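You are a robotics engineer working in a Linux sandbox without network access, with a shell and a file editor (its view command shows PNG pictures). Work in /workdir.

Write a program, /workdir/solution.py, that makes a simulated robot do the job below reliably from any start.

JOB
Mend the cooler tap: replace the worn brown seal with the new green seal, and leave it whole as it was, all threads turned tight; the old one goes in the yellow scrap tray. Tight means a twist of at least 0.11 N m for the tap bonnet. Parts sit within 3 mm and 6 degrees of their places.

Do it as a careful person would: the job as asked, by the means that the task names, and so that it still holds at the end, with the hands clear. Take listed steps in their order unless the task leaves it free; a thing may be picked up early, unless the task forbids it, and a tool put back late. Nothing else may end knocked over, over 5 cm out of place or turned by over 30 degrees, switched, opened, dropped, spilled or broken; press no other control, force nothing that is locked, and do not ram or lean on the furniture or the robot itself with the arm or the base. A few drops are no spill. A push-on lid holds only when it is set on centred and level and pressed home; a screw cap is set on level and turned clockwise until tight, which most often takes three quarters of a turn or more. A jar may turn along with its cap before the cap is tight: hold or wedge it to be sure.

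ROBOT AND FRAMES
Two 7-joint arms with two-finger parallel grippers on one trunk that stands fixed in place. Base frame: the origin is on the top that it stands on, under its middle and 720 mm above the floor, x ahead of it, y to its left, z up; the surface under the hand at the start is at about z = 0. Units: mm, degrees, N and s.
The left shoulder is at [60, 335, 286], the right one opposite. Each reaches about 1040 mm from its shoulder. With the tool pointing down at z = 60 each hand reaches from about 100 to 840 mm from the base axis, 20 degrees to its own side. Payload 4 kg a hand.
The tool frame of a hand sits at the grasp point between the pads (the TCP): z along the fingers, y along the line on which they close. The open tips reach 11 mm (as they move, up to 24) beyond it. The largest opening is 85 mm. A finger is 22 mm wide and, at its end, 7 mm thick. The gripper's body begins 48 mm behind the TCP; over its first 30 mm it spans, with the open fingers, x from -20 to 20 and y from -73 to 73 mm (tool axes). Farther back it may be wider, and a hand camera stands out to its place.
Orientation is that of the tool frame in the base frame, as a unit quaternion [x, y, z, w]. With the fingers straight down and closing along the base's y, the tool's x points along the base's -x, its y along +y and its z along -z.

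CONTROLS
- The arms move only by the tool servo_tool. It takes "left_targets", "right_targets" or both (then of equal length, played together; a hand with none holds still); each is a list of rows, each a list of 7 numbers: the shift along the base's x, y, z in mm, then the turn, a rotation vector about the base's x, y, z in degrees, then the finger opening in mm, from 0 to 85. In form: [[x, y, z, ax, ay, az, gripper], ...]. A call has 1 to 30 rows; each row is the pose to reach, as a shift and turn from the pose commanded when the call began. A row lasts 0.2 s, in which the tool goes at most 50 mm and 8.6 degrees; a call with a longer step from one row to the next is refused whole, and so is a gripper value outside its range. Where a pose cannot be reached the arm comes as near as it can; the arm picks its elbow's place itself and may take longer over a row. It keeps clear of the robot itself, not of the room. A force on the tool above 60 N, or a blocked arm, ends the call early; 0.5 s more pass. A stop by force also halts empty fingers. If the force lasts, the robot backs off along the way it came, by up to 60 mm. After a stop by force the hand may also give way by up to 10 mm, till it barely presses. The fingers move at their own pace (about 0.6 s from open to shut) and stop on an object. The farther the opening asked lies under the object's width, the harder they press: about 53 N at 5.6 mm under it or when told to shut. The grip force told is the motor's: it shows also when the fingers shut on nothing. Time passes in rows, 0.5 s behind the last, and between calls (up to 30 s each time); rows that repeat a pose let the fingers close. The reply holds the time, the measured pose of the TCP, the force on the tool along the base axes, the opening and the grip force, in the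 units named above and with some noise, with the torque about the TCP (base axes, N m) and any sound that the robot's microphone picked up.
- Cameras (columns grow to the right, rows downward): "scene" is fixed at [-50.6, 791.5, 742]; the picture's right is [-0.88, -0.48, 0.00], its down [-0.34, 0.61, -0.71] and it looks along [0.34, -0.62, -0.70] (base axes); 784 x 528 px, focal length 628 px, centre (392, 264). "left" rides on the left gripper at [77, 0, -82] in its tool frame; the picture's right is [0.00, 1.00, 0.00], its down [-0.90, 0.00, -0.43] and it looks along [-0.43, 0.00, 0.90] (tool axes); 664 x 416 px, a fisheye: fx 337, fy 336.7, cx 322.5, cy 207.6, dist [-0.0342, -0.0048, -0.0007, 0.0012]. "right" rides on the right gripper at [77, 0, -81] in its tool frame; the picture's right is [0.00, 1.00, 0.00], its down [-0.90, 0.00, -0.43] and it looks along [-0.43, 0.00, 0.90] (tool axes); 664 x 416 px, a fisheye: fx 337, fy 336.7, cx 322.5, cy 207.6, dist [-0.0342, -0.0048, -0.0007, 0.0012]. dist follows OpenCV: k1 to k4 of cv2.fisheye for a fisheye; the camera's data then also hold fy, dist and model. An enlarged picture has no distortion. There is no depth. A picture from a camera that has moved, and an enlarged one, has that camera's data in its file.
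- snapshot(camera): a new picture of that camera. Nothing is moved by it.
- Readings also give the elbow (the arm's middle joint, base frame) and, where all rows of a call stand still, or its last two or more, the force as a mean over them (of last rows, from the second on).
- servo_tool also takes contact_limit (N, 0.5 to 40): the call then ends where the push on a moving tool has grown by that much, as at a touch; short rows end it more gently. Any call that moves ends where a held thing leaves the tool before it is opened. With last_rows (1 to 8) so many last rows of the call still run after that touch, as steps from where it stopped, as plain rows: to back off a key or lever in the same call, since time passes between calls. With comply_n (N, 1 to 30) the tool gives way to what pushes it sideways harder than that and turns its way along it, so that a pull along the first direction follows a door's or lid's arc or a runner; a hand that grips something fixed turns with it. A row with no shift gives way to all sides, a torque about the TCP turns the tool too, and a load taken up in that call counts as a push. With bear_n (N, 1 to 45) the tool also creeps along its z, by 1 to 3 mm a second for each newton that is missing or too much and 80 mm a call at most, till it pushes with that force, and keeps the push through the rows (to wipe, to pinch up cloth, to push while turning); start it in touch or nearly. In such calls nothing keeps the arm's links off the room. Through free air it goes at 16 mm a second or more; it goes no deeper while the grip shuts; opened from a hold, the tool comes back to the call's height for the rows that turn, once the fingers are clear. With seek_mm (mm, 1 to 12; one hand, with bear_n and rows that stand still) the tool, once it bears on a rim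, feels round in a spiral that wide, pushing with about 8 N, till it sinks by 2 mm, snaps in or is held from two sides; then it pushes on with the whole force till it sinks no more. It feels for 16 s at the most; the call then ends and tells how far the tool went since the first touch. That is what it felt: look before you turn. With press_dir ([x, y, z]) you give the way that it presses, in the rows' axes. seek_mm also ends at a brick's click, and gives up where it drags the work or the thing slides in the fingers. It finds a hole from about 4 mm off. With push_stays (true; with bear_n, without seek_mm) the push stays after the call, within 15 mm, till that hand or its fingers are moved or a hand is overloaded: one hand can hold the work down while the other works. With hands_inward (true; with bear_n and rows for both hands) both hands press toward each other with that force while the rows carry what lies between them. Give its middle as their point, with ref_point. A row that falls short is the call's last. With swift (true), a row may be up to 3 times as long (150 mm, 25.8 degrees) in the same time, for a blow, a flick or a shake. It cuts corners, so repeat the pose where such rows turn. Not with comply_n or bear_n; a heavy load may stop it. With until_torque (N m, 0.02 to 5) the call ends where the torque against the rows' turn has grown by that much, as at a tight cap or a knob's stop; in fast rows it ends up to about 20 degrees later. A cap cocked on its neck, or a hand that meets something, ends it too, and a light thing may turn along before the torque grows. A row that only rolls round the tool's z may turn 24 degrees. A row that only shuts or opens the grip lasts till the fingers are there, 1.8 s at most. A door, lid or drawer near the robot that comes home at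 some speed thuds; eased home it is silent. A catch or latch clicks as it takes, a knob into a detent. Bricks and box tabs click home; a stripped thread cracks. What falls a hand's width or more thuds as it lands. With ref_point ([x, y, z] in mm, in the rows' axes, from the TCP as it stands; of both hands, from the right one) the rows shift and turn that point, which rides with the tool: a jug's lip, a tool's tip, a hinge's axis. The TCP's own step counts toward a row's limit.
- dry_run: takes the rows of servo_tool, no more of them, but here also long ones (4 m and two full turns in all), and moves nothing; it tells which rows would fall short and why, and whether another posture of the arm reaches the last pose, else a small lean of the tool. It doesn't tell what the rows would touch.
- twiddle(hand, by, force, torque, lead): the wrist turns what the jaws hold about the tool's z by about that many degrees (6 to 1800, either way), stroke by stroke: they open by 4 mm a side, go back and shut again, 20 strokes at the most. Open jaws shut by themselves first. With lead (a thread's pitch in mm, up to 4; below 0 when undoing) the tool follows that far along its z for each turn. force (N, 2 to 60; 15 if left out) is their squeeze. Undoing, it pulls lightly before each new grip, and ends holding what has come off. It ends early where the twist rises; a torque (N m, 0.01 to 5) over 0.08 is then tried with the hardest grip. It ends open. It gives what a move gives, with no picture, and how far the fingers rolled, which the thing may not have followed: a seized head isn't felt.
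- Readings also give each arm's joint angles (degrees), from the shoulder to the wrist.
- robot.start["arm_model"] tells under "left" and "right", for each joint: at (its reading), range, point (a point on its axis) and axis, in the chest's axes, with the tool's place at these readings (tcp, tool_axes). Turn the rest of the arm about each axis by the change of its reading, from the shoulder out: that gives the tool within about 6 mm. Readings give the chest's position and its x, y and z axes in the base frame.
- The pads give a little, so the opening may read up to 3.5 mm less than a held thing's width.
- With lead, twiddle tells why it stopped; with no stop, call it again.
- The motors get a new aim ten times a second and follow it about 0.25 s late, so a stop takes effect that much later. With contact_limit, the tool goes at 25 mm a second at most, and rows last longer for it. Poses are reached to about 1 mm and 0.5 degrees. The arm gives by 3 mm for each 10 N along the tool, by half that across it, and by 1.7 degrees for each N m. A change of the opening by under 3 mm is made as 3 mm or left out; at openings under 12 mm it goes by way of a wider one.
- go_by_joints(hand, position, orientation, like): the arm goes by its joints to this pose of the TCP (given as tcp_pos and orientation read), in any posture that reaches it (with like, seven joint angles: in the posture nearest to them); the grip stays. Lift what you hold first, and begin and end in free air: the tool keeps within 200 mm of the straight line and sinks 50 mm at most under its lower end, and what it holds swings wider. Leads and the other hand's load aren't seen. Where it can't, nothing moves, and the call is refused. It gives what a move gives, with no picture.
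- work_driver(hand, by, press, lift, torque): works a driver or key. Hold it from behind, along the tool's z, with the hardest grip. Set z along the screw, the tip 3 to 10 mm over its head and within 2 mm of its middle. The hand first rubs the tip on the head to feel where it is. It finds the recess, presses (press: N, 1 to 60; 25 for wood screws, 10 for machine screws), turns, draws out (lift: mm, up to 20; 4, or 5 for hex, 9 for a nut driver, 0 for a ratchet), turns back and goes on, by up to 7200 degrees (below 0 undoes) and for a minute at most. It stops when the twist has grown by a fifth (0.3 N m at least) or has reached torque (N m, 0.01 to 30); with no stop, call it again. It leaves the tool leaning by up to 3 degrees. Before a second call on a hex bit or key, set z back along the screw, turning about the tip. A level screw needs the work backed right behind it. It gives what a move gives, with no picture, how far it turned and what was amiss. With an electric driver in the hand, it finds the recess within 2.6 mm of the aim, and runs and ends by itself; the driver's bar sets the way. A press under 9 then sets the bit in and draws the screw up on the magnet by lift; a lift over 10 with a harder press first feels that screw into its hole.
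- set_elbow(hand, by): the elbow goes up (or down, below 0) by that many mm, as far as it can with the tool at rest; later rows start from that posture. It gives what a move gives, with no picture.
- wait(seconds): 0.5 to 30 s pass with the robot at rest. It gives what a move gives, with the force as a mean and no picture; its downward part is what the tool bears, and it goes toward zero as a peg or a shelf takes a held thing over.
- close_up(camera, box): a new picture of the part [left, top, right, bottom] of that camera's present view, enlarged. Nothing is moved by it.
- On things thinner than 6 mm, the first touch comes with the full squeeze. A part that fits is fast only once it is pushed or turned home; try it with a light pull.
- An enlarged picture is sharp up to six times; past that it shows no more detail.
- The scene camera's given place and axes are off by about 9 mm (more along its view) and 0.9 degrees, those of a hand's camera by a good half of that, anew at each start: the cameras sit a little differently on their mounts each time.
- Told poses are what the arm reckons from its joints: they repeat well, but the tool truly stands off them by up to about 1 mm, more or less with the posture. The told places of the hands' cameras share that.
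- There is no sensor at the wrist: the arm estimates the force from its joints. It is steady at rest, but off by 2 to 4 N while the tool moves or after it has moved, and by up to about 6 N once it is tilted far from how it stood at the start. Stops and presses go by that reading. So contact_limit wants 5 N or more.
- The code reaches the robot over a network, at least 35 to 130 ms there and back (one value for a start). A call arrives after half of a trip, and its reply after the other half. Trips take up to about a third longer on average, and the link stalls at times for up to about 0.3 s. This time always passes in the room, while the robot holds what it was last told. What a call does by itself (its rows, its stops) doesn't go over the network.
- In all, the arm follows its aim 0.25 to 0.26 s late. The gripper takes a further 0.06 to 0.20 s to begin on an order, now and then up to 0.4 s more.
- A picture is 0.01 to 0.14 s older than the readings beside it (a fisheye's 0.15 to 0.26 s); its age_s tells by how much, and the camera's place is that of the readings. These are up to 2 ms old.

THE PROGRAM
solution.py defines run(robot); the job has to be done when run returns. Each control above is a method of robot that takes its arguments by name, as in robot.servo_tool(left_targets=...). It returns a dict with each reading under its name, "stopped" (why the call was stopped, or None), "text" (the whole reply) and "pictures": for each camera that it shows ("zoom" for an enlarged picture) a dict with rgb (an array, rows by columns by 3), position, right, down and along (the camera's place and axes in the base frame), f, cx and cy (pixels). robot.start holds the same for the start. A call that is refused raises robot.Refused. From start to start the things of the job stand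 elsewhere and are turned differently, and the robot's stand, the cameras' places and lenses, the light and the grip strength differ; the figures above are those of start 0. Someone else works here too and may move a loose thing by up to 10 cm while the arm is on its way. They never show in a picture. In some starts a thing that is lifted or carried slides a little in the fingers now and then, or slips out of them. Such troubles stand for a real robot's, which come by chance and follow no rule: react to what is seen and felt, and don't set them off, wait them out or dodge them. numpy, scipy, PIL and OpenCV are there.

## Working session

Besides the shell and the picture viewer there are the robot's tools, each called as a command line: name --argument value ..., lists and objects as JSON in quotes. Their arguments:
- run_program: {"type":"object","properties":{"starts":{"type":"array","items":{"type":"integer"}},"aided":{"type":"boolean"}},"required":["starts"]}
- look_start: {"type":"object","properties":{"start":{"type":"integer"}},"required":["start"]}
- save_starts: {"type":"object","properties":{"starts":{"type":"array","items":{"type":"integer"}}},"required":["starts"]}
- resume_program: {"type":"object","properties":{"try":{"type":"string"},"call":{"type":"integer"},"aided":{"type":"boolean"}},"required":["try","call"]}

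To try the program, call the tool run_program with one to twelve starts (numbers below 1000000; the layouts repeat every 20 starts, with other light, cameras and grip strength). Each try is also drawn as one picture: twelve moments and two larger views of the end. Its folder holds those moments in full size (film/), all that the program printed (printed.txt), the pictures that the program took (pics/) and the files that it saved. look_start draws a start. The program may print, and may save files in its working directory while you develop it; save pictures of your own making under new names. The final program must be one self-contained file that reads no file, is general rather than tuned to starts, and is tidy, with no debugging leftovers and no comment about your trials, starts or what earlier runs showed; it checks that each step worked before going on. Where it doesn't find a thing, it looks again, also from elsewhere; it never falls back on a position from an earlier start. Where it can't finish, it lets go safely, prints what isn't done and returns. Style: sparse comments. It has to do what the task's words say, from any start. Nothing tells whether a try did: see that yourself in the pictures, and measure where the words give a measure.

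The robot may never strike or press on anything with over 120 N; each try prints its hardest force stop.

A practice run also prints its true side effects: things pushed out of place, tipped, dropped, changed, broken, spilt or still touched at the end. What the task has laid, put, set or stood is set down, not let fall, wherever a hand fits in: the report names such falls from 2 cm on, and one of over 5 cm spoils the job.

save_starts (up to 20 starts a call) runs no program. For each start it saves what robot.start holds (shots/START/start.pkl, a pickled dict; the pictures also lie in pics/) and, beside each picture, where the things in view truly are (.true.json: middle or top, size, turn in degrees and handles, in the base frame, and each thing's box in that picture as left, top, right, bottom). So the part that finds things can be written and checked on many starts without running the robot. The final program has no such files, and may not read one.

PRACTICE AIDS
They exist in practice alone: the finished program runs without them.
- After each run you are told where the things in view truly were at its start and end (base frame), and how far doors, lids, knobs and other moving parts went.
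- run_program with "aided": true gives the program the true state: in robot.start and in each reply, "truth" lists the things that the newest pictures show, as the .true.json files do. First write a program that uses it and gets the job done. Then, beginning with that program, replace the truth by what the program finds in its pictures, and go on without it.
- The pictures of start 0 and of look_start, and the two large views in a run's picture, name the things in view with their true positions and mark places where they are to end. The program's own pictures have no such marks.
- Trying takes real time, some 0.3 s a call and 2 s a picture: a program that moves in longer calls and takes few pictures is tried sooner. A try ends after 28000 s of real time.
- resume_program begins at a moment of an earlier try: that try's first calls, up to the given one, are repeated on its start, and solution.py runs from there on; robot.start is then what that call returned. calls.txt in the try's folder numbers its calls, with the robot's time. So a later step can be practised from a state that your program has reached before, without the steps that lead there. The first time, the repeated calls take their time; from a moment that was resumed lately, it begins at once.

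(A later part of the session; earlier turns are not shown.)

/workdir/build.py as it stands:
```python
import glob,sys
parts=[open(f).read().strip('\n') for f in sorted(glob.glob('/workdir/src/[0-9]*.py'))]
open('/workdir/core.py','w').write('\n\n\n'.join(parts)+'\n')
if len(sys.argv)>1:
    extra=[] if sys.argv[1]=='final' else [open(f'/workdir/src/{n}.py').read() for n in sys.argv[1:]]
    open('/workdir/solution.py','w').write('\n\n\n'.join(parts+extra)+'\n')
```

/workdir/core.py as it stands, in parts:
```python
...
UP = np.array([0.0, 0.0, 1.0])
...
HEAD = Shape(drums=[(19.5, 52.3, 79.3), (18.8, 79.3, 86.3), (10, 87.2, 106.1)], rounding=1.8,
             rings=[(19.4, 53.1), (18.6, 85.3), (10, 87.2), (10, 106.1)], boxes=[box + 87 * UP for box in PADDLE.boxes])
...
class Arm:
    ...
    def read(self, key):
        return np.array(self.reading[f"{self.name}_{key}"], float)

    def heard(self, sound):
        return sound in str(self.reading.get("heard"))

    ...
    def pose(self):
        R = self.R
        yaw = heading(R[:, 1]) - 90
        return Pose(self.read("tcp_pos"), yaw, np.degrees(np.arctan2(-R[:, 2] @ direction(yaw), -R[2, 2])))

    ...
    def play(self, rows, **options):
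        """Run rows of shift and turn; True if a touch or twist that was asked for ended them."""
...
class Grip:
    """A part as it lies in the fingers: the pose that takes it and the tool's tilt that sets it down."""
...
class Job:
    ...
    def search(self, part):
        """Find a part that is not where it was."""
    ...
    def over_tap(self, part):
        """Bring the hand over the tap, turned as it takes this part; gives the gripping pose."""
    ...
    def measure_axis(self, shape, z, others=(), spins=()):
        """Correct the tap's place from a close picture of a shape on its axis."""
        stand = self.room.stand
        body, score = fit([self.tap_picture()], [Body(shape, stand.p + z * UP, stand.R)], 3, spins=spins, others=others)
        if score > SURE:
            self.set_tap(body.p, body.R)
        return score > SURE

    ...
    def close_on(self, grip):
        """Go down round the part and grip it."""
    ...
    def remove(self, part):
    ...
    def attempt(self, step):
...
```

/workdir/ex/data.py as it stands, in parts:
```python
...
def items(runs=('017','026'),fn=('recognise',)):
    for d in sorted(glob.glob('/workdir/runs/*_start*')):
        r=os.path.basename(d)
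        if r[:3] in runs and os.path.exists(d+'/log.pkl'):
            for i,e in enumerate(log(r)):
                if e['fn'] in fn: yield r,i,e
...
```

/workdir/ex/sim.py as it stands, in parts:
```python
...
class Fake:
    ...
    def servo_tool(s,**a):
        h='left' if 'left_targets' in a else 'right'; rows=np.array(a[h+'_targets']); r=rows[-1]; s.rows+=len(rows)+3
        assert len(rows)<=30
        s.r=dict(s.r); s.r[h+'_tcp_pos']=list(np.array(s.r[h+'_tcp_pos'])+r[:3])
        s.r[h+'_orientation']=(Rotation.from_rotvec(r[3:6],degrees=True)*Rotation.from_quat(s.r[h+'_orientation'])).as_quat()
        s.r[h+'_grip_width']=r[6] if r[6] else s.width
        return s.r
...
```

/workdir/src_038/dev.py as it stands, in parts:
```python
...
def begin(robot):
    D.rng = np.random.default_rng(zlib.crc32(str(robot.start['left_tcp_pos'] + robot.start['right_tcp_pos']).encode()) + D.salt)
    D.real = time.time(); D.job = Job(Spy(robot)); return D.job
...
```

View /workdir/runs/038_start307/film.png

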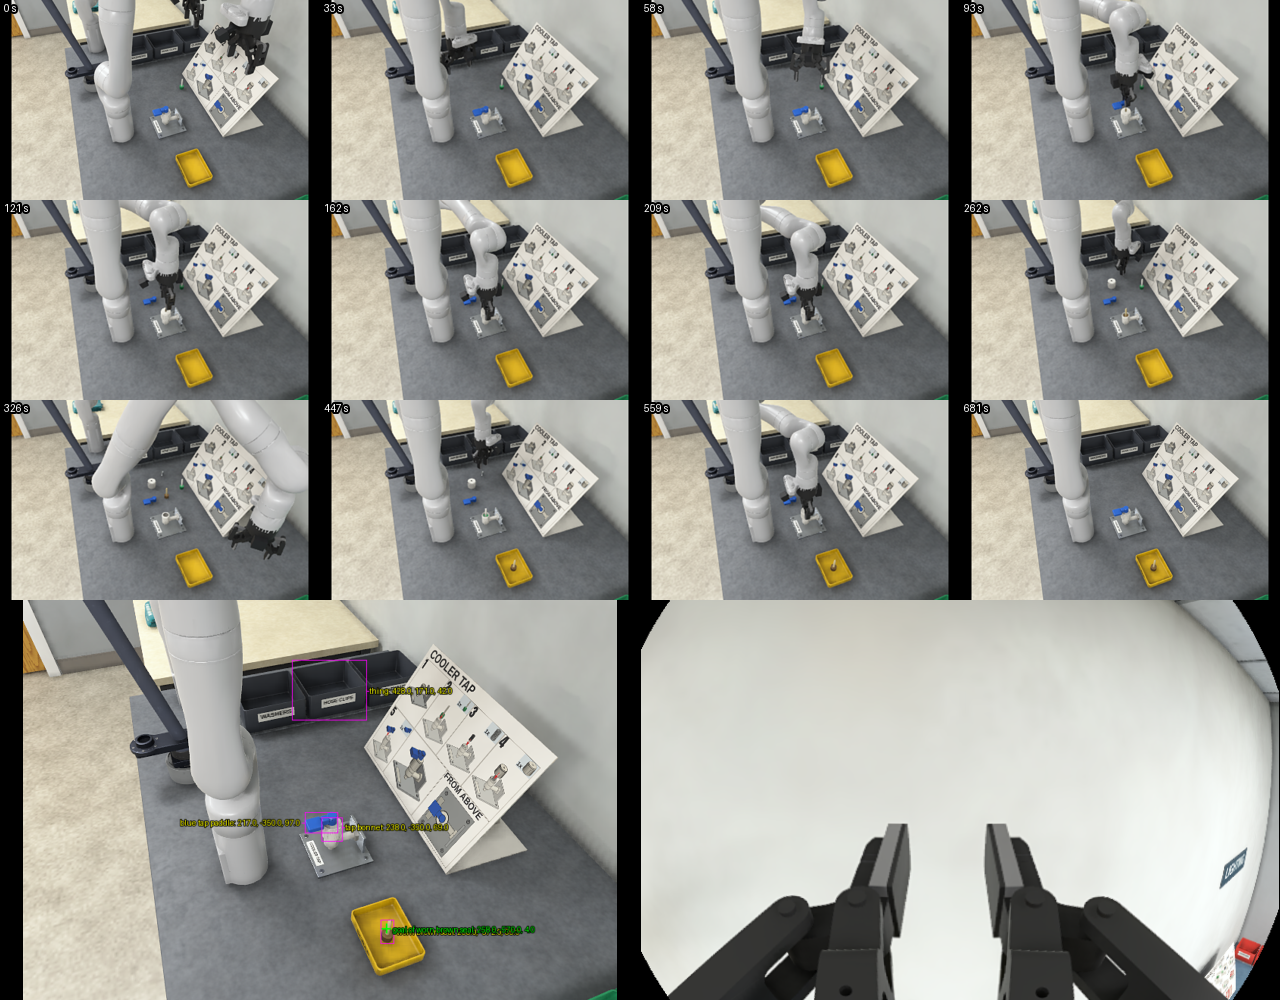

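```bash
cd /workdir && cat > src/upto.py <<'E'
def run(robot):
    try:
        j = begin(robot)
        for step in (j.survey, j.take_stock, lambda: j.remove(j.paddle), lambda: j.remove(j.bonnet)): j.attempt(step)
    except Exception: traceback.print_exc(file=sys.stdout)
    end()
E
python3 build.py dev upto
```

```text
(no output)
```

run_program --starts '[307,287]' --aided true

```text
start 307: the program ran to its end; ended at 198 s after 115 calls; force stops 0; side effects: none; picture: runs/039_start307/film.png
truly, at the start (base frame, mm): new green seal middle [391.0, -167.0, 31.0], turned -125.0 degrees; tap bonnet middle [238.0, -350.0, 69.0], turned -90.0 degrees; blue tap paddle middle [217.0, -350.0, 97.0], turned -90.0 degrees; yellow scrap tray inside top [258.0, -570.0, 4.0], turned -90.0 degrees; cooler tap leaflet middle [529.0, -280.0, 133.0], turned -91.0 degrees; thing middle [428.0, 171.0, 42.0], turned 180.0 degrees; yellow scrap tray middle [258.0, -570.0, 13.0], turned -90.0 degrees; thing middle [606.0, 172.0, 43.0], turned -180.0 degrees
truly, at the end (base frame, mm): new green seal middle [391.0, -167.0, 31.0], turned -125.0 degrees; tap spring middle [238.0, -350.0, 70.0], turned -90.0 degrees; tap bonnet middle [260.0, -101.0, 17.0], turned 12.0 degrees; blue tap paddle middle [219.0, -200.0, 10.0], turned -91.0 degrees; worn brown seal middle [238.0, -350.0, 71.0], turned -90.0 degrees; yellow scrap tray inside top [258.0, -570.0, 4.0], turned -90.0 degrees; cooler tap leaflet middle [529.0, -280.0, 133.0], turned -91.0 degrees; thing middle [428.0, 171.0, 42.0], turned 180.0 degrees

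start 287: the program ran to its end; ended at 225 s after 123 calls; force stops 0; side effects: ct bonnet is still touched; picture: runs/039_start287/film.png
truly, at the start (base frame, mm): new green seal middle [391.0, -167.0, 31.0], turned -125.0 degrees; tap bonnet middle [238.0, -350.0, 69.0], turned -90.0 degrees; blue tap paddle middle [217.0, -350.0, 97.0], turned -90.0 degrees; yellow scrap tray inside top [258.0, -570.0, 4.0], turned -90.0 degrees; yellow scrap tray middle [258.0, -570.0, 13.0], turned -90.0 degrees; cooler tap leaflet middle [529.0, -280.0, 133.0], turned -91.0 degrees; thing middle [429.0, -871.0, 43.0], turned 180.0 degrees; thing middle [428.0, 171.0, 42.0], turned 180.0 degrees; thing middle [605.0, -869.0, 44.0], turned 180.0 degrees; thing middle [606.0, 172.0, 43.0], turned 180.0 degrees
truly, at the end (base frame, mm): new green seal middle [391.0, -167.0, 31.0], turned -125.0 degrees; tap spring middle [238.0, -350.0, 70.0], turned -90.0 degrees; tap bonnet middle [238.0, -350.0, 77.0], turned 135.0 degrees; blue tap paddle middle [219.0, -200.0, 10.0], turned -90.0 degrees; worn brown seal middle [238.0, -350.0, 71.0], turned -90.0 degrees; yellow scrap tray inside top [258.0, -570.0, 4.0], turned -90.0 degrees; yellow scrap tray middle [258.0, -570.0, 13.0], turned -90.0 degrees; cooler tap leaflet middle [529.0, -280.0, 133.0], turned -91.0 degrees
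```

```bash
cd /workdir && python3 build.py final; cat runs/039_start307/printed.txt | cut -c1-260 | tail -22; cut -c1-210 runs/039_start307/trace.txt | tail -42
```

```text
[   17 #4] go_by_joints {} right [511.7, -511.2, 656.4] F [0.6, -2.0, -1.3] Tz -0.08 w 85.0 [-16   4   7  50  -1  85   0]   
[   20 #5] go_by_joints {} right [479.5, -498.4, 1082.0] F [-0.2, -3.9, -0.5] Tz 0.09 w 85.0 [-15   2   8  25  -2  45   0]   
[   27 #6] go_by_joints {} left [349.8, 25.2, 430.4] F [-1.2, -0.6, 1.2] Tz 0.21 w 85.0 [46 15  0 66  0 99  0]   
[   51 #30] calibrate [ 220. -180.    0.] 6 [-2.38, 4.64, -0.49, -0.23, 0.4, 0.43] [115.2 116.3 117.4]
[   56 #35] fit fit_tap HEAD 1 60 p [ 237.5 -349.6    0. ] yaw 179.6 tilt 0 score 0.55 err [-0.5  0.4  0. ] -90.0 0 cpu 0.8 log 0
[   63 #40] fit fit_tray TRAY 1 45 p [ 257.6 -570.8    0. ] yaw 89.9 tilt 0 score 0.59 err [-0.4 -0.8 -0.5] -90.0 0 cpu 1.3 log 1
[   68 #45] fit track SEAL 1 5 p [ 391.1 -166.8    0. ] yaw 11.1 tilt 0 score 0.61 err [ 0.1  0.2 -0.5] -125.0 0 cpu 0.6 log 2
[   68 #45] fit track SEAL 1 73 p [ 391.1 -166.8    0. ] yaw 0.1 tilt 0 score 0.61 err [ 0.1  0.2 -0.5] -125.0 0 cpu 0.8 log 3
[   75 #50] fit measure_axis HEAD 1 1 p [ 238.2 -350.     0. ] yaw -179.8 tilt 0 score 0.52 err [ 0.2 -0.  -0. ] -90.0 0 cpu 0.2 log 4
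[   86 #58] servo_tool {} left [237.7, -349.8, 123.9] F [-0.8, -1.6, 0.3] Tz 0.18 w 19.9 [ 81  68  30  26 -28  89 -69]  pop 
[   97 #65] servo_tool {'contact_limit': 7} left [240.8, -200.2, 27.2] F [-0.4, -0.1, 0.7] Tz 0.21 w 19.9 [ 87  54  30  82 -31  52 -48] stopped in row 13 (left hand): TOUCH  
[  100 #67] set_down -> True left [ 240.7 -200.7  149.8] 72 0  | blue tap paddle [219.0, -200.0, 10.0] tilt 0 yaw -91.0
[  108 #75] fit measure_axis BONNET 1 1 p [ 237.8 -349.8   52.3] yaw -179.8 tilt 0 score 0.4 err [-0.2  0.2  0.3] -90.0 0 cpu 0.1 log 5
[  112 #78] strokes -> (-110.0, 130.0) left [ 238.1 -349.1  149.3] 1 1  | 
[  165 #98] servo_tool {'contact_limit': 7} left [238.7, -348.9, 90.3] F [1.6, 0.5, -0.7] Tz 0.14 w 38.8 [  84   70   40   31  -37   86 -120] stopped in row 3 (left hand): TOUCH  
[  195 #113] servo_tool {'contact_limit': 7} left [260.6, -100.6, 30.5] F [-1.1, -0.1, 2.8] Tz 0.18 w 38.1 [ 81  45  26 101 -28  40 -70] stopped in row 13 (left hand): TOUCH  
[  198 #115] set_down -> True left [ 260.  -100.1  150.1] 95 0  | tap bonnet [260.0, -101.0, 17.0] tilt 0 yaw 12.0
[  198 #115] END real 192 | blue tap paddle [219.0, -200.0, 10.0] tilt 0 yaw -91.0 tap bonnet [260.0, -101.0, 17.0] tilt 0 yaw 12.0 tap spring [238.0, -350.0, 70.0] tilt 0 yaw -90.0 worn brown seal [238.0, -350.0, 71.0] tilt 0 yaw -90.0 new green seal [391.0, 
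                                                                                                                                                                                                                                                                    
#70 t105 go/settle servo_tool left [237.8, -349.9, 149.8] F[-0.3, -0.3, -0.1] T[0.24, -0.11, 0.17] w61.6 j[ 78  68  17  20 -16  93   3] | pad[219.0, -200.0, 10.0]/0 bon[238.0, -350.0, 69.0]/0 wor[238.0, -350.0,
#71 t106 go/settle servo_tool left [238.5, -350.2, 149.5] F[-0.8, -0.1, 0.0] T[0.17, -0.1, 0.12] w61.6 j[ 78  68  17  19 -16  94   3] | pad[219.0, -200.0, 10.0]/0 bon[238.0, -350.0, 69.0]/0 wor[238.0, -350.0, 7
#72 t107 go/settle servo_tool left [238.2, -350.2, 150.4] F[0.1, -0.6, 0.5] T[0.21, 0.04, 0.25] w61.6 j[ 78  67  17  21 -16  92   3] | pad[219.0, -200.0, 10.0]/0 bon[238.0, -350.0, 69.0]/0 wor[238.0, -350.0, 71
#73 t108 nudge/still servo_tool left [238.2, -350.2, 150.7] F[0.0, -0.7, 0.4] T[0.24, 0.04, 0.25] w61.6 j[ 78  67  17  21 -16  92   3] | pad[219.0, -200.0, 10.0]/0 bon[238.0, -350.0, 69.0]/0 wor[238.0, -350.0, 
#76 t110 go/settle servo_tool left [237.8, -350.2, 150.1] F[0.8, -1.2, 0.1] T[0.2, 0.12, 0.15] w61.6 j[ 78  68  17  20 -16  94   3] | pad[219.0, -200.0, 10.0]/0 bon[238.0, -350.0, 69.0]/0 spr[238.0, -350.0, 70.
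#77 t111 go/settle servo_tool left [237.7, -350.2, 150.3] F[1.0, -1.3, 0.1] T[0.2, 0.15, 0.16] w61.6 j[ 78  68  17  20 -16  94   3] | pad[219.0, -200.0, 10.0]/0 bon[238.0, -350.0, 69.0]/0 spr[238.0, -350.0, 70.
#78 t112 go/settle servo_tool left [238.1, -349.1, 149.3] F[-1.1, 0.2, -0.5] T[0.04, -0.15, 0.28] w61.6 j[ 78  66  17  24 -16  91   3] | pad[219.0, -200.0, 10.0]/0 bon[238.0, -350.0, 69.0]/0 spr[238.0, -350.0, 
#79 t116 go/unscrew servo_tool left [237.6, -349.7, 150.5] F[0.5, 0.0, 1.9] T[0.1, 0.12, 0.18] w61.6 j[ 76  68   4  20  -3  93 111] | pad[219.0, -200.0, 10.0]/0 bon[238.0, -350.0, 69.0]/0 spr[238.0, -350.0, 70.
#80 t120 go/close_on servo_tool left [237.9, -350.1, 82.2] F[-0.3, -0.6, -0.1] T[0.21, -0.04, 0.1] w61.6 j[ 77  68   7  31  -6  81 112] | pad[219.0, -200.0, 10.0]/0 bon[238.0, -350.0, 69.0]/0 spr[238.0, -350.0,
#81 t122 nudge/grip servo_tool left [237.9, -349.9, 82.3] F[0.1, -0.8, 0.3] T[0.23, 0.05, 0.07] w38.8 j[ 77  68   7  30  -6  81 112] | pad[219.0, -200.0, 10.0]/0 bon[238.0, -350.0, 69.0]/0 spr[238.0, -350.0, 70
#82 t126 nudge/stroke servo_tool left [238.5, -349.6, 84.3] F[1.1, 1.1, 0.9] T[0.29, 0.0, 0.19] w38.8 j[  83   70   38   30  -36   86 -120] | pad[219.0, -200.0, 10.0]/0 bon[238.0, -350.0, 71.0]/0 spr[238.0, -35
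#83 t127 nudge/grip servo_tool left [237.6, -350.1, 84.5] F[-0.6, -0.7, 0.7] T[0.19, -0.14, 0.16] w54.2 j[  84   70   38   30  -35   85 -120] | pad[219.0, -200.0, 10.0]/0 bon[238.0, -350.0, 71.0]/0 spr[238.0, -
#84 t132 nudge/regrip servo_tool left [238.4, -350.3, 85.1] F[0.5, 0.4, 0.3] T[-0.07, 0.04, 0.09] w54.2 j[ 67  73 -46  28  44  86  99] | pad[219.0, -200.0, 10.0]/0 bon[238.0, -350.0, 71.0]/0 spr[238.0, -350.0, 
#85 t133 go/regrip servo_tool left [237.3, -350.0, 83.7] F[0.5, -0.1, 0.1] T[0.13, 0.01, 0.15] w54.2 j[ 67  73 -46  30  44  85  98] | pad[219.0, -200.0, 10.0]/0 bon[238.0, -350.0, 71.0]/0 spr[238.0, -350.0, 70.
#86 t135 nudge/grip servo_tool left [237.3, -349.8, 83.8] F[1.0, -0.2, -0.1] T[0.09, 0.07, 0.11] w38.8 j[ 67  73 -46  30  44  86  98] | pad[219.0, -200.0, 10.0]/0 bon[238.0, -350.0, 71.0]/0 spr[238.0, -350.0, 7
#87 t139 nudge/stroke servo_tool left [238.7, -349.1, 85.9] F[1.3, 0.8, -0.6] T[0.16, -0.12, 0.16] w38.8 j[  85   71   48   31  -45   87 -118] | pad[219.0, -200.0, 10.0]/0 bon[238.0, -350.0, 73.0]/0 spr[238.0, 
#88 t140 nudge/grip servo_tool left [237.3, -349.7, 85.8] F[-0.7, -1.6, 0.6] T[0.28, -0.04, 0.26] w54.2 j[  85   71   48   31  -45   87 -118] | pad[219.0, -200.0, 10.0]/0 bon[238.0, -350.0, 73.0]/0 spr[238.0, -
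#89 t145 nudge/regrip servo_tool left [237.6, -349.4, 85.5] F[-0.2, -2.2, -0.4] T[0.44, -0.03, 0.01] w54.2 j[ 67  73 -44  29  42  86  99] | pad[219.0, -200.0, 10.0]/0 bon[238.0, -350.0, 73.0]/0 spr[238.0, -350.
#90 t146 go/regrip servo_tool left [237.3, -350.2, 86.2] F[-0.7, -0.9, 0.3] T[0.3, -0.2, 0.18] w54.2 j[ 67  73 -44  28  42  86  99] | pad[219.0, -200.0, 10.0]/0 bon[238.0, -350.0, 73.0]/0 spr[238.0, -350.0, 70.
#91 t147 nudge/grip servo_tool left [237.3, -350.0, 86.6] F[-0.2, -0.8, 0.4] T[0.31, -0.1, 0.27] w38.8 j[ 67  73 -44  28  42  86  99] | pad[219.0, -200.0, 10.0]/0 bon[238.0, -350.0, 73.0]/0 spr[238.0, -350.0, 7
#92 t152 nudge/stroke servo_tool left [238.5, -349.1, 88.7] F[3.7, 3.0, 1.3] T[0.06, 0.19, 0.23] w38.8 j[  85   71   46   31  -42   87 -119] | pad[219.0, -200.0, 10.0]/0 bon[238.0, -350.0, 75.0]/0 spr[238.0, -3
#93 t152 nudge/grip servo_tool left [236.2, -350.1, 88.8] F[-0.4, -0.6, 0.0] T[0.0, 0.02, 0.09] w54.2 j[  85   71   46   31  -42   87 -118] | pad[219.0, -200.0, 10.0]/0 bon[238.0, -350.0, 75.0]/0 spr[238.0, -35
#94 t157 nudge/regrip servo_tool left [238.3, -349.7, 88.5] F[-0.5, -0.4, -0.1] T[0.0, -0.05, 0.19] w54.2 j[ 68  72 -38  28  36  85 101] | pad[219.0, -200.0, 10.0]/0 bon[238.0, -350.0, 75.0]/0 spr[238.0, -350.0
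#95 t158 go/regrip servo_tool left [236.8, -350.4, 88.1] F[-0.9, -0.4, 0.7] T[0.03, -0.13, 0.19] w54.2 j[ 68  72 -38  28  36  85 100] | pad[219.0, -200.0, 10.0]/0 bon[238.0, -350.0, 75.0]/0 spr[238.0, -350.0, 7
#96 t159 nudge/grip servo_tool left [236.8, -349.9, 88.2] F[-0.2, 1.0, 0.8] T[0.12, -0.12, 0.14] w38.8 j[ 68  72 -38  28  36  85 100] | pad[219.0, -200.0, 10.0]/0 bon[238.0, -350.0, 75.0]/0 spr[238.0, -350.0, 7
#97 t164 nudge/stroke servo_tool left [238.8, -348.9, 90.3] F[2.7, 1.7, 0.4] T[0.13, -0.06, 0.13] w38.8 j[  84   70   40   31  -37   86 -120] | pad[219.0, -200.0, 10.0]/0 bon[238.0, -350.0, 77.0]/0 spr[238.0, -
#98 t165 nudge/unscrew servo_tool left [238.7, -348.9, 90.3] F[1.6, 0.5, -0.7] T[0.15, -0.09, 0.14] w38.8 j[  84   70   40   31  -37   86 -120] | pad[219.0, -200.0, 10.0]/0 bon[238.0, -350.0, 77.0]/0 spr[238.0,
#99 t166 go/unscrew servo_tool left [238.8, -348.9, 90.3] F[0.7, 3.2, -1.1] T[0.26, -0.41, 0.26] w38.8 j[  84   70   40   31  -37   85 -120] | pad[219.0, -200.0, 10.0]/0 bon[238.0, -350.0, 77.0]/0 spr[238.0, -3
#100 t168 nudge/grip servo_tool left [238.7, -348.9, 90.3] F[-0.5, -0.5, -1.4] T[0.12, -0.1, 0.23] w54.2 j[  84   70   40   31  -36   85 -120] | pad[219.0, -200.0, 10.0]/0 bon[238.0, -350.0, 77.0]/0 spr[238.0, 
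#101 t173 nudge/regrip servo_tool left [237.0, -349.7, 90.6] F[-0.6, -0.5, -0.2] T[0.16, 0.08, 0.22] w54.2 j[ 66  73 -48  29  46  87  98] | pad[219.0, -200.0, 10.0]/0 bon[238.0, -350.0, 77.0]/0 spr[238.0, -350.
#102 t174 go/regrip servo_tool left [237.6, -350.0, 90.2] F[-1.6, 0.5, 0.5] T[0.0, -0.32, 0.14] w54.2 j[ 67  74 -48  28  45  87  98] | pad[219.0, -200.0, 10.0]/0 bon[238.0, -350.0, 77.0]/0 spr[238.0, -350.0, 70
#103 t175 nudge/grip servo_tool left [237.6, -349.9, 90.5] F[-1.7, 2.0, 1.2] T[-0.07, -0.34, 0.1] w38.8 j[ 67  74 -48  28  45  87  98] | pad[219.0, -200.0, 10.0]/0 bon[238.0, -350.0, 77.0]/0 spr[238.0, -350.0, 
#104 t180 nudge/stroke servo_tool left [238.4, -349.9, 91.7] F[0.5, 1.5, 2.3] T[0.24, -0.19, 0.21] w38.8 j[  84   71   44   30  -41   87 -119] | pad[219.0, -200.0, 10.0]/0 bon[238.0, -350.0, 79.0]/0 spr[238.0, 
#105 t181 nudge/unscrew servo_tool left [237.0, -350.7, 98.5] F[0.8, -1.1, -0.6] T[0.18, 0.06, 0.19] w38.8 j[  84   70   44   29  -41   88 -119] | pad[219.0, -200.0, 10.0]/0 bon[237.0, -351.0, 85.0]/0 spr[238.0
#106 t183 go/unscrew servo_tool left [238.0, -350.0, 149.5] F[-1.6, -0.3, 1.3] T[0.07, -0.24, 0.18] w38.8 j[  82   69   43   21  -40   95 -122] | pad[219.0, -200.0, 10.0]/0 bon[238.0, -351.0, 136.0]/0 spr[238.0
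#107 t185 travel/set_down set_elbow left [238.0, -350.1, 149.9] F[0.1, -0.7, -0.7] T[0.18, 0.03, 0.25] w38.8 j[  81   68   35   21  -32   94 -124] | pad[219.0, -200.0, 10.0]/0 bon[238.0, -351.0, 137.0]/0 spr[23
#109 t189 go/travel servo_tool left [259.8, -100.2, 149.4] F[1.1, -1.2, 0.4] T[0.23, 0.06, 0.16] w38.1 j[ 86  34  33  95 -21  57 -76] | pad[219.0, -200.0, 10.0]/0 bon[260.0, -100.0, 136.0]/0 spr[238.0, -350.0, 
#110 t190 nudge/still servo_tool left [259.9, -100.4, 149.3] F[1.1, -1.2, 0.5] T[0.23, 0.08, 0.16] w38.1 j[ 86  34  33  95 -21  57 -76] | pad[219.0, -200.0, 10.0]/0 bon[260.0, -101.0, 136.0]/0 spr[238.0, -350.0
#112 t192 go/set_down servo_tool left [260.7, -100.4, 54.9] F[-1.1, -0.3, 0.1] T[0.17, -0.1, 0.14] w38.1 j[ 82  42  27 100 -27  44 -72] | pad[219.0, -200.0, 10.0]/0 bon[260.0, -101.0, 42.0]/0 spr[238.0, -350.0,
#113 t195 go/lower servo_tool left [260.6, -100.6, 30.5] F[-1.1, -0.1, 2.8] T[0.05, -0.2, 0.18] w38.1 j[ 81  45  26 101 -28  40 -70] | pad[219.0, -200.0, 10.0]/0 bon[260.0, -101.0, 17.0]/0 spr[238.0, -350.0, 70
#114 t196 nudge/grip servo_tool left [260.6, -100.6, 30.4] F[-1.1, -0.5, 2.1] T[0.08, -0.2, 0.17] w61.6 j[ 81  45  26 101 -28  40 -70] | pad[219.0, -200.0, 10.0]/0 bon[260.0, -101.0, 17.0]/0 spr[238.0, -350.0, 
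#115 t198 go/set_down servo_tool left [260.0, -100.1, 150.1] F[-0.2, -0.6, 0.9] T[0.21, 0.0, 0.27] w61.6 j[ 85  34  31  95 -20  57 -77] | pad[219.0, -200.0, 10.0]/0 bon[260.0, -101.0, 17.0]/0 spr[238.0, -350.0,
```

```bash
cd /workdir && cat runs/039_start287/printed.txt | cut -c1-260 | tail -32; cut -c1-170 runs/039_start287/trace.txt | tail -8; cat > solution.py <<'E'
def run(robot):
    r = robot.start
    print({k: v for k, v in r.items() if k not in ('pictures', 'arm_model', 'truth')})
E
```

```text
the left arm was stopped: stopped in row 5 (left hand): the arm was blocked; the commanded pose is now the measured one; trying again
[  196 #111] servo_tool {} left [238.3, -349.5, 91.7] F [7.0, -17.6, -14.7] Tz 0.03 w 37.5 [  78   80   50    2  -46  103 -131]   OOR
[  201 #114] servo_tool {} left [241.5, -347.2, 93.2] F [5.0, -1.7, -0.1] Tz 0.06 w 38.1 [ 87  69  47  36 -42  83 -90] stopped in row 8 (left hand): the arm was blocked  
the left arm was stopped: stopped in row 8 (left hand): the arm was blocked; the commanded pose is now the measured one; trying again
[  204 #115] SLID tap bonnet [-2.2 -0.1 14.   0. ] [-4.6  0.1 16.9  0. ] at [241.7, -348.0, 94.0]
[  204 #115] servo_tool {} left [241.7, -348.0, 94.0] F [3.3, 0.6, -0.2] Tz 0.1 w 37.5 [ 84  71  46  28 -41  89 -93] stopped in row 7 (left hand): the arm was blocked  
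the left arm was stopped: stopped in row 7 (left hand): the arm was blocked; the commanded pose is now the measured one; trying again
[  206 #116] servo_tool {} left [241.5, -348.4, 94.3] F [1.4, 1.7, 0.0] Tz 0.06 w 38.1 [ 83  72  44  24 -40  91 -95] stopped in row 8 (left hand): the arm was blocked  
the left arm was stopped: stopped in row 8 (left hand): the arm was blocked; the commanded pose is now the measured one; trying again
[  209 #117] servo_tool {} left [241.3, -348.5, 94.5] F [-0.2, 2.7, -1.1] Tz -0.05 w 38.1 [ 83  73  43  22 -38  92 -96] stopped in row 8 (left hand): the arm was blocked  
the left arm was stopped: stopped in row 8 (left hand): the arm was blocked; the commanded pose is now the measured one; trying again
[  212 #118] servo_tool {} left [241.1, -348.7, 94.9] F [0.5, 2.3, 0.2] Tz -0.01 w 38.1 [ 83  73  42  21 -36  93 -97] stopped in row 7 (left hand): the arm was blocked  
the left arm was stopped: stopped in row 7 (left hand): the arm was blocked; the commanded pose is now the measured one; trying again
[  214 #119] servo_tool {} left [240.8, -348.9, 95.1] F [-0.5, 1.1, -1.3] Tz -0.01 w 38.1 [ 83  74  41  20 -34  93 -98] stopped in row 7 (left hand): the arm was blocked  
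the left arm was stopped: stopped in row 7 (left hand): the arm was blocked; the commanded pose is now the measured one; trying again
[  217 #120] servo_tool {} left [240.4, -349.4, 95.3] F [-1.4, 7.9, -1.8] Tz -0.04 w 38.1 [  82   75   41   16  -33   96 -100] stopped in row 7 (left hand): the arm was blocked  
the left arm was stopped: stopped in row 7 (left hand): the arm was blocked; the commanded pose is now the measured one; trying again
[  219 #121] servo_tool {} left [240.0, -349.7, 95.6] F [-3.7, 12.7, -2.3] Tz -0.02 w 38.1 [  80   78   40    8  -32  100 -103] stopped in row 7 (left hand): the arm was blocked  
the left arm was stopped: stopped in row 7 (left hand): the arm was blocked; the commanded pose is now the measured one; trying again
[  222 #122] servo_tool {} left [239.7, -349.8, 96.1] F [-5.3, 18.9, -1.7] Tz 0.0 w 38.1 [  80   80   40    2  -31  103 -105] stopped in row 8 (left hand): the arm was blocked  
the left arm was stopped: stopped in row 8 (left hand): the arm was blocked; the commanded pose is now the measured one; trying again
[  225 #123] servo_tool {} left [239.3, -349.8, 96.4] F [-2.4, 15.5, -1.4] Tz 0.0 w 38.1 [  80   80   41    2  -31  103 -106] stopped in row 8 (left hand): the arm was blocked  
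the left arm was stopped: stopped in row 8 (left hand): the arm was blocked; the commanded pose is now the measured one; trying again
Traceback (most recent call last):
  File "solution.py", line 2068, in run
    for step in (j.survey, j.take_stock, lambda: j.remove(j.paddle), lambda: j.remove(j.bonnet)): j.attempt(step)
                                                                                                  ~~~~~~~~~^^^^^^
  File "solution.py", line 1930, in attempt
    raise GiveUp(str(trouble))
<run_path>.GiveUp: the left arm was stopped: stopped in row 8 (left hand): the arm was blocked; the commanded pose is now the measured one
[  225 #123] END real 227 | blue tap paddle [219.0, -200.0, 10.0] tilt 0 yaw -90.0 tap bonnet [238.0, -350.0, 77.0] tilt 0 yaw 135.0 tap spring [238.0, -350.0, 70.0] tilt 0 yaw -90.0 worn brown seal [238.0, -350.0, 71.0] tilt 0 yaw -90.0 new green seal [391.0,
                                                                                                                                                                                                                                                                    
#116 t206 go/recover servo_tool left [241.5, -348.4, 94.3] F[1.4, 1.7, 0.0] T[-0.04, 0.21, 0.06] w38.1 j[ 83  72  44  24 -40  91 -95] | pad[219.0, -200.0, 10.0]/0 bon[238
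#117 t209 go/recover servo_tool left [241.3, -348.5, 94.5] F[-0.2, 2.7, -1.1] T[-0.22, 0.0, -0.05] w38.1 j[ 83  73  43  22 -38  92 -96] | pad[219.0, -200.0, 10.0]/0 bon[2
#118 t212 go/recover servo_tool left [241.1, -348.7, 94.9] F[0.5, 2.3, 0.2] T[-0.28, 0.04, -0.01] w38.1 j[ 83  73  42  21 -36  93 -97] | pad[219.0, -200.0, 10.0]/0 bon[23
#119 t214 go/recover servo_tool left [240.8, -348.9, 95.1] F[-0.5, 1.1, -1.3] T[0.22, 0.02, -0.01] w38.1 j[ 83  74  41  20 -34  93 -98] | pad[219.0, -200.0, 10.0]/0 bon[2
#120 t217 go/recover servo_tool left [240.4, -349.4, 95.3] F[-1.4, 7.9, -1.8] T[-0.38, -0.07, -0.04] w38.1 j[  82   75   41   16  -33   96 -100] | pad[219.0, -200.0, 10.0
#121 t219 go/recover servo_tool left [240.0, -349.7, 95.6] F[-3.7, 12.7, -2.3] T[-0.05, -0.11, -0.02] w38.1 j[  80   78   40    8  -32  100 -103] | pad[219.0, -200.0, 10.
#122 t222 go/recover servo_tool left [239.7, -349.8, 96.1] F[-5.3, 18.9, -1.7] T[-0.4, -0.32, 0.0] w38.1 j[  80   80   40    2  -31  103 -105] | pad[219.0, -200.0, 10.0]/
#123 t225 go/recover servo_tool left [239.3, -349.8, 96.4] F[-2.4, 15.5, -1.4] T[-0.2, 0.04, 0.0] w38.1 j[  80   80   41    2  -31  103 -106] | pad[219.0, -200.0, 10.0]/0
```

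resume_program --try "038_start307" --call 103

```text
start 307: the program ran to its end; ended at 178 s after 0 calls; force stops 0; side effects: ct bonnet is still touched; picture: runs/040_start307/film.png
truly, at the start (base frame, mm): new green seal middle [391.0, -167.0, 31.0], turned -125.0 degrees; tap bonnet middle [238.0, -350.0, 69.0], turned -90.0 degrees; blue tap paddle middle [217.0, -350.0, 97.0], turned -90.0 degrees; yellow scrap tray inside top [258.0, -570.0, 4.0], turned -90.0 degrees; cooler tap leaflet middle [529.0, -280.0, 133.0], turned -91.0 degrees; thing middle [428.0, 171.0, 42.0], turned 180.0 degrees; yellow scrap tray middle [258.0, -570.0, 13.0], turned -90.0 degrees; thing middle [606.0, 172.0, 43.0], turned -180.0 degrees
truly, at the end (base frame, mm): new green seal middle [391.0, -167.0, 31.0], turned -125.0 degrees; tap bonnet middle [238.0, -350.0, 77.0], turned 160.0 degrees; blue tap paddle middle [219.0, -200.0, 10.0], turned -90.0 degrees; yellow scrap tray inside top [258.0, -570.0, 4.0], turned -90.0 degrees; yellow scrap tray middle [258.0, -570.0, 13.0], turned -90.0 degrees; cooler tap leaflet middle [529.0, -280.0, 133.0], turned -91.0 degrees
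{'stopped': 'stopped in row 7 (left hand): the arm was blocked; the commanded pose is now the measured one', 'text': "time: 177.7\nleft_tcp_pos: [239.3, -349.3, 92.1]\nleft_orientation: [0.886, 0.461, 0.042, -0.03]\nleft_ft_force: [-0.4, 0.0, -3.7]\nleft_torque: [0.37, -0.16, 0.15]\nleft_grip_width: 37.4\nleft_grasp_force: 45.5\nleft_joint angles: [77.7, 79.8, 46.7, 1.8, -42.6, 103.4, -130.6]\nleft_elbow: [155.9, -73.9, 356.0]\nleft hand out of reach, approached as far as the arm can: row 6 (row 6: joint 4 at its end (1 is at the shoulder); short by 7.0 mm and 0.0 degrees)\nright_tcp_pos: [479.5, -497.8, 1082.0]\nright_orientation: [0.578, -0.112, 0.793, 0.157]\nright_ft_force: [-2.0, -2.6, -0.1]\nright_torque: [0.08, -0.14, -0.01]\nright_grip_width: 85.0\nright_grasp_force: 0.1\nright_joint angles: [-18.1, 2.2, 4.3, 24.3, -0.3, 45.7, 0.2]\nright_elbow: [73.8, -340.2, 705.9]\nleft joints allow a turn about the tool's z of: [300.0, -40.0]\nchest position: [0.0, 0.0, 285.8]\nchest axes: [[1.0, 0.0, 0.0], [0.0, 1.0, 0.0], [0.0, 0.0, 1.0]]\nstops so far: 3\nstopped in row 7 (left hand): the arm was blocked; the commanded pose is now the measured one", 'time': 177.7, 'left_tcp_pos': [239.3, -349.3, 92.1], 'left_orientation': [0.886, 0.461, 0.042, -0.03], 'left_ft_force': [-0.4, 0.0, -3.7], 'left_torque': [0.37, -0.16, 0.15], 'left_grip_width': 37.4, 'left_grasp_force': 45.5, 'left_joint angles': [77.7, 79.8, 46.7, 1.8, -42.6, 103.4, -130.6], 'left_elbow': [155.9, -73.9, 356.0], 'left hand out of reach, approached as far as the arm can': 'row 6 (row 6: joint 4 at its end (1 is at the shoulder); short by 7.0 mm and 0.0 degrees)', 'right_tcp_pos': [479.5, -497.8, 1082.0], 'right_orientation': [0.578, -0.112, 0.793, 0.157], 'right_ft_force': [-2.0, -2.6, -0.1], 'right_torque': [0.08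, -0.14, -0.01], 'right_grip_width': 85.0, 'right_grasp_force': 0.1, 'right_joint angles': [-18.1, 2.2, 4.3, 24.3, -0.3, 45.7, 0.2], 'right_elbow': [73.8, -340.2, 705.9], "left joints allow a turn about the tool's z of": [300.0, -40.0], 'chest position': [0.0, 0.0, 285.8], 'chest axes': [[1.0, 0.0, 0.0], [0.0, 1.0, 0.0], [0.0, 0.0, 1.0]], 'stops so far': 3, 'stopped in row 7 (left hand)': 'the arm was blocked; the commanded pose is now the measured one'}
```

```bash
cd /workdir && python3 build.py final; grep -nE "nudge/unscrew|go/unscrew|nudge/stroke" runs/039_start287/trace.txt | cut -c1-200 | tail -8; echo; grep -h -B1 "nudge/unscrew" runs/03[0-2]_*/trace.txt 2>/dev/null | grep -v '^--' | python3 -c "
import sys,re,ast
L=sys.stdin.read().strip().split('\n')
out=[]
for a,b in zip(L[::2],L[1::2]):
    z=lambda l:ast.literal_eval(re.search(r'(\[[-\d., ]+\]) F',l).group(1))[2]
    bz=re.search(r'bon\[([^\]]+)\]',b).group(1).split(',')[2]
    out.append(('stop' if 'stopped' in b else 'free',round(z(b)-z(a),1),float(bz)))
print(sorted(o[1:] for o in out if o[0]=='stop')); print(sorted(o[1:] for o in out if o[0]=='free'))
"
```

```text
53:#87 t132 go/unscrew servo_tool left [237.9, -350.0, 149.5] F[-0.3, 2.2, 1.9] T[-0.25, -0.05, 0.1] w61.7 j[ 73  68 -13  20  12  93 108] | pad[219.0, -200.0, 10.0]/0 bon[238.0, -350.0, 69.0]/0 spr[23
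56:#90 t143 nudge/stroke servo_tool left [238.0, -349.4, 84.9] F[2.8, 4.9, 0.7] T[-0.21, -0.04, 0.05] w38.8 j[  83   70   34   31  -32   84 -121] | pad[219.0, -200.0, 10.0]/0 bon[238.0, -350.0, 71.0]/
61:#95 t156 nudge/stroke servo_tool left [238.4, -349.3, 85.8] F[2.8, 3.0, 1.5] T[0.05, 0.09, 0.01] w38.8 j[  83   70   36   30  -34   85 -121] | pad[219.0, -200.0, 10.0]/0 bon[238.0, -350.0, 73.0]/0 
66:#100 t170 nudge/stroke servo_tool left [237.6, -350.2, 88.5] F[1.8, 4.0, 1.9] T[0.18, 0.31, -0.03] w38.8 j[  83   70   34   30  -31   85 -122] | pad[219.0, -200.0, 10.0]/0 bon[238.0, -350.0, 75.0]/
71:#105 t183 nudge/stroke servo_tool left [238.1, -349.0, 90.5] F[2.5, 3.0, 1.5] T[-0.25, -0.18, 0.04] w38.4 j[  84   70   38   30  -35   86 -120] | pad[219.0, -200.0, 10.0]/0 bon[238.0, -350.0, 77.0]
72:#106 t184 nudge/unscrew servo_tool left [238.1, -349.0, 90.5] F[3.2, 0.2, -4.9] T[-0.34, -0.25, 0.05] w38.4 j[  84   70   38   31  -35   86 -120] | pad[219.0, -200.0, 10.0]/0 bon[238.0, -350.0, 77.
73:#107 t186 go/unscrew servo_tool left [239.2, -348.9, 91.1] F[3.8, 0.8, 1.3] T[-0.15, 0.1, 0.02] w38.1 j[  81   73   37   21  -34   92 -124] | pad[219.0, -200.0, 10.0]/0 bon[238.0, -350.0, 77.0]/0 s

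[(0.0, 77.0), (0.0, 77.0), (0.0, 77.0), (0.0, 77.0), (0.0, 77.0), (0.0, 77.0), (0.0, 77.0), (0.0, 77.0), (0.0, 77.0), (0.0, 77.0), (0.0, 77.0), (0.0, 77.0), (0.0, 77.0), (0.0, 77.0), (0.0, 77.0), (0.0, 77.0), (0.0, 77.0), (0.0, 77.0), (0.0, 77.0), (0.0, 77.0), (0.0, 77.0), (0.0, 77.0), (0.0, 77.0), (0.0, 77.0), (0.0, 77.0), (0.0, 77.0), (0.0, 77.0), (0.0, 77.0), (0.0, 77.0), (0.0, 77.0), (0.0, 77.0), (0.0, 77.0), (0.0, 77.0), (0.0, 77.0), (0.1, 77.0), (0.1, 77.0), (0.1, 78.0)]
[(4.6, 84.0), (4.9, 86.0), (5.1, 85.0), (5.2, 84.0), (5.3, 84.0), (5.3, 85.0), (5.3, 85.0), (5.4, 85.0), (5.4, 85.0), (5.5, 85.0), (5.5, 85.0), (5.6, 85.0), (5.6, 85.0), (5.6, 86.0), (5.7, 85.0), (5.7, 85.0), (5.7, 85.0), (5.8, 84.0), (5.8, 85.0), (5.8, 85.0), (5.8, 85.0), (5.8, 85.0), (5.9, 85.0), (6.0, 85.0), (6.0, 85.0), (6.0, 86.0), (6.0, 87.0), (6.1, 85.0), (6.1, 86.0), (6.2, 86.0), (6.2, 86.0), (6.3, 86.0), (6.4, 85.0), (6.4, 85.0), (6.4, 85.0), (6.6, 85.0), (6.6, 86.0)]
```

```bash
cd /workdir && grep -E "^#(105|106|107|108) " runs/039_start287/trace.txt | sed -E 's/\| pad.*\/0 /| /' | cut -c1-260; cat > solution.py <<'E'
def run(robot):
    r = robot.start
    z = r['left_tcp_pos'][2]
    for k in range(12):
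        r = robot.servo_tool(left_targets=[[0, 0, 1.5, 0, 0, 0, 0]] * 4)
        print(1.5 * (k + 1), r['left_tcp_pos'], r['left_ft_force'], r['left_torque'], r['left_joint angles'], r['stopped'])
        if r['stopped'] or r['left_ft_force'][2] < -42: break
E
```

```text
#105 t183 nudge/stroke servo_tool left [238.1, -349.0, 90.5] F[2.5, 3.0, 1.5] T[-0.25, -0.18, 0.04] w38.4 j[  84   70   38   30  -35   86 -120] | 
#106 t184 nudge/unscrew servo_tool left [238.1, -349.0, 90.5] F[3.2, 0.2, -4.9] T[-0.34, -0.25, 0.05] w38.4 j[  84   70   38   31  -35   86 -120] | 
#107 t186 go/unscrew servo_tool left [239.2, -348.9, 91.1] F[3.8, 0.8, 1.3] T[-0.15, 0.1, 0.02] w38.1 j[  81   73   37   21  -34   92 -124] | stopped in row 6 (left hand): the arm was blocked; the comma
#108 t189 go/recover servo_tool left [238.9, -349.3, 91.3] F[1.0, -0.2, 1.0] T[-0.02, -0.23, -0.02] w38.1 j[  79   77   36   11  -32   98 -128] | stopped in row 8 (left hand): the arm was blocked; the comma
```

resume_program --try "039_start307" --call 81

```text
start 307: the program ran to its end; ended at 138 s after 12 calls; force stops 0; side effects: ct bonnet is still touched; picture: runs/041_start307/film.png
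truly, at the start (base frame, mm): new green seal middle [391.0, -167.0, 31.0], turned -125.0 degrees; tap bonnet middle [238.0, -350.0, 69.0], turned -90.0 degrees; blue tap paddle middle [217.0, -350.0, 97.0], turned -90.0 degrees; yellow scrap tray inside top [258.0, -570.0, 4.0], turned -90.0 degrees; cooler tap leaflet middle [529.0, -280.0, 133.0], turned -91.0 degrees; thing middle [428.0, 171.0, 42.0], turned 180.0 degrees; yellow scrap tray middle [258.0, -570.0, 13.0], turned -90.0 degrees; thing middle [606.0, 172.0, 43.0], turned -180.0 degrees
truly, at the end (base frame, mm): new green seal middle [391.0, -167.0, 31.0], turned -125.0 degrees; tap bonnet middle [238.0, -350.0, 69.0], turned -90.0 degrees; blue tap paddle middle [219.0, -200.0, 10.0], turned -91.0 degrees; yellow scrap tray inside top [258.0, -570.0, 4.0], turned -90.0 degrees; yellow scrap tray middle [258.0, -570.0, 13.0], turned -90.0 degrees; cooler tap leaflet middle [529.0, -280.0, 133.0], turned -91.0 degrees
1.5 [238.0, -350.1, 82.3] [0.1, -1.7, -4.4] [0.2, 0.04, 0.07] [76.7, 68.4, 6.6, 30.5, -6.3, 81.2, 111.8] None
3.0 [238.0, -350.1, 82.3] [0.2, -1.7, -7.5] [0.21, 0.06, 0.06] [76.7, 68.4, 6.6, 30.4, -6.3, 81.3, 111.8] None
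4.5 [238.0, -350.1, 82.3] [0.4, -2.6, -10.3] [0.14, 0.02, 0.07] [76.7, 68.4, 6.6, 30.4, -6.3, 81.3, 111.8] None
6.0 [238.0, -350.1, 82.3] [0.6, -3.4, -10.5] [0.15, 0.03, 0.07] [76.7, 68.5, 6.6, 30.3, -6.3, 81.3, 111.8] None
7.5 [238.1, -350.1, 82.3] [0.8, -3.3, -10.6] [-0.04, 0.01, -0.02] [76.6, 68.4, 6.5, 30.6, -6.3, 81.1, 112.0] None
9.0 [238.1, -350.1, 82.2] [1.0, -3.8, -10.5] [-0.03, 0.06, -0.05] [76.6, 68.3, 6.5, 30.6, -6.3, 81.1, 112.1] None
10.5 [238.1, -350.1, 82.2] [1.2, -5.0, -11.2] [-0.09, 0.01, -0.05] [76.6, 68.4, 6.4, 30.5, -6.3, 81.2, 112.1] None
12.0 [238.1, -350.1, 82.2] [1.6, -6.0, -11.9] [-0.09, 0.0, -0.08] [76.6, 68.4, 6.4, 30.4, -6.3, 81.2, 112.1] None
13.5 [238.1, -350.1, 82.2] [1.8, -6.9, -12.1] [-0.15, -0.02, -0.06] [76.6, 68.5, 6.4, 30.3, -6.2, 81.4, 112.1] None
15.0 [238.1, -350.1, 82.2] [2.2, -8.4, -13.1] [-0.15, -0.01, -0.08] [76.6, 68.5, 6.4, 30.2, -6.2, 81.5, 112.1] None
16.5 [238.1, -350.1, 82.2] [2.5, -9.5, -13.1] [-0.16, -0.01, -0.09] [76.6, 68.6, 6.4, 30.0, -6.2, 81.6, 112.1] None
18.0 [238.1, -350.1, 82.2] [2.7, -10.0, -13.1] [-0.19, 0.01, -0.12] [76.6, 68.7, 6.4, 29.9, -6.2, 81.7, 112.1] None
```

```bash
cd /workdir; grep -h " pop" runs/0[23]*/printed.txt | grep servo_tool | python3 -c "
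import sys,re,ast,collections
c=collections.defaultdict(list)
for l in sys.stdin:
    m=re.search(r'(left|right) (\[[-\d., ]+\])',l); p=ast.literal_eval(m.group(2)); c[(m.group(1),round(p[0]/10)*10,round(p[1]/10)*10)].append(round(p[2]))
for k,v in c.items(): print(k,sorted(v))
"
cat > src/pull.py <<'E'
def run(robot):
    try:
        j = begin(robot); j.attempt(j.survey); part = j.paddle; arm = j.worker
        j.over_tap(part); j.measure_axis(HEAD, 0, spins=[UP]); pose = j.over_tap(part)
        j.close_on(Grip(part, part.body, pose, part.width)); arm.play([np.zeros(6)] * 4); f0 = arm.read('ft_force'); F = []
        for k in range(40):
            arm.play([(0, 0, 0.5 if k < 24 else 2, 0, 0, 0)] * 3)
            if arm.heard('pop') or arm.pose.p[2] > pose.p[2] + 4: break
            F.append(round(float(f0[2] - arm.read('ft_force')[2]), 1))
        say('PULL', arm.name, j.room.stand.p, 'max', max(F), 'steps', k, F[-6:], arm.reading.get('heard'))
    except Exception: traceback.print_exc(file=sys.stdout)
    end()
E
python3 build.py dev pull
```

```text
('right', 240, 300) [114, 125, 126, 161, 162, 162, 162, 162, 162, 162, 162, 162, 162, 162, 162, 162, 163]
('left', 190, 0) [125, 125, 125, 125, 126, 126, 126, 126, 126, 126, 126]
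('right', 350, -60) [125, 125, 125, 125, 125, 125, 125, 126, 126, 126, 126, 126, 126, 126, 126, 126, 126, 126, 126, 126, 126, 127, 127]
('right', 290, 300) [124, 126, 126, 126, 128, 130, 162, 162, 162, 162, 162, 162, 162, 162, 162]
('left', 240, -350) [124, 124, 125, 126, 162]
('left', 290, -200) [110, 126, 126, 130, 162, 162, 162]
('right', 190, 0) [125, 125, 126, 126]
```

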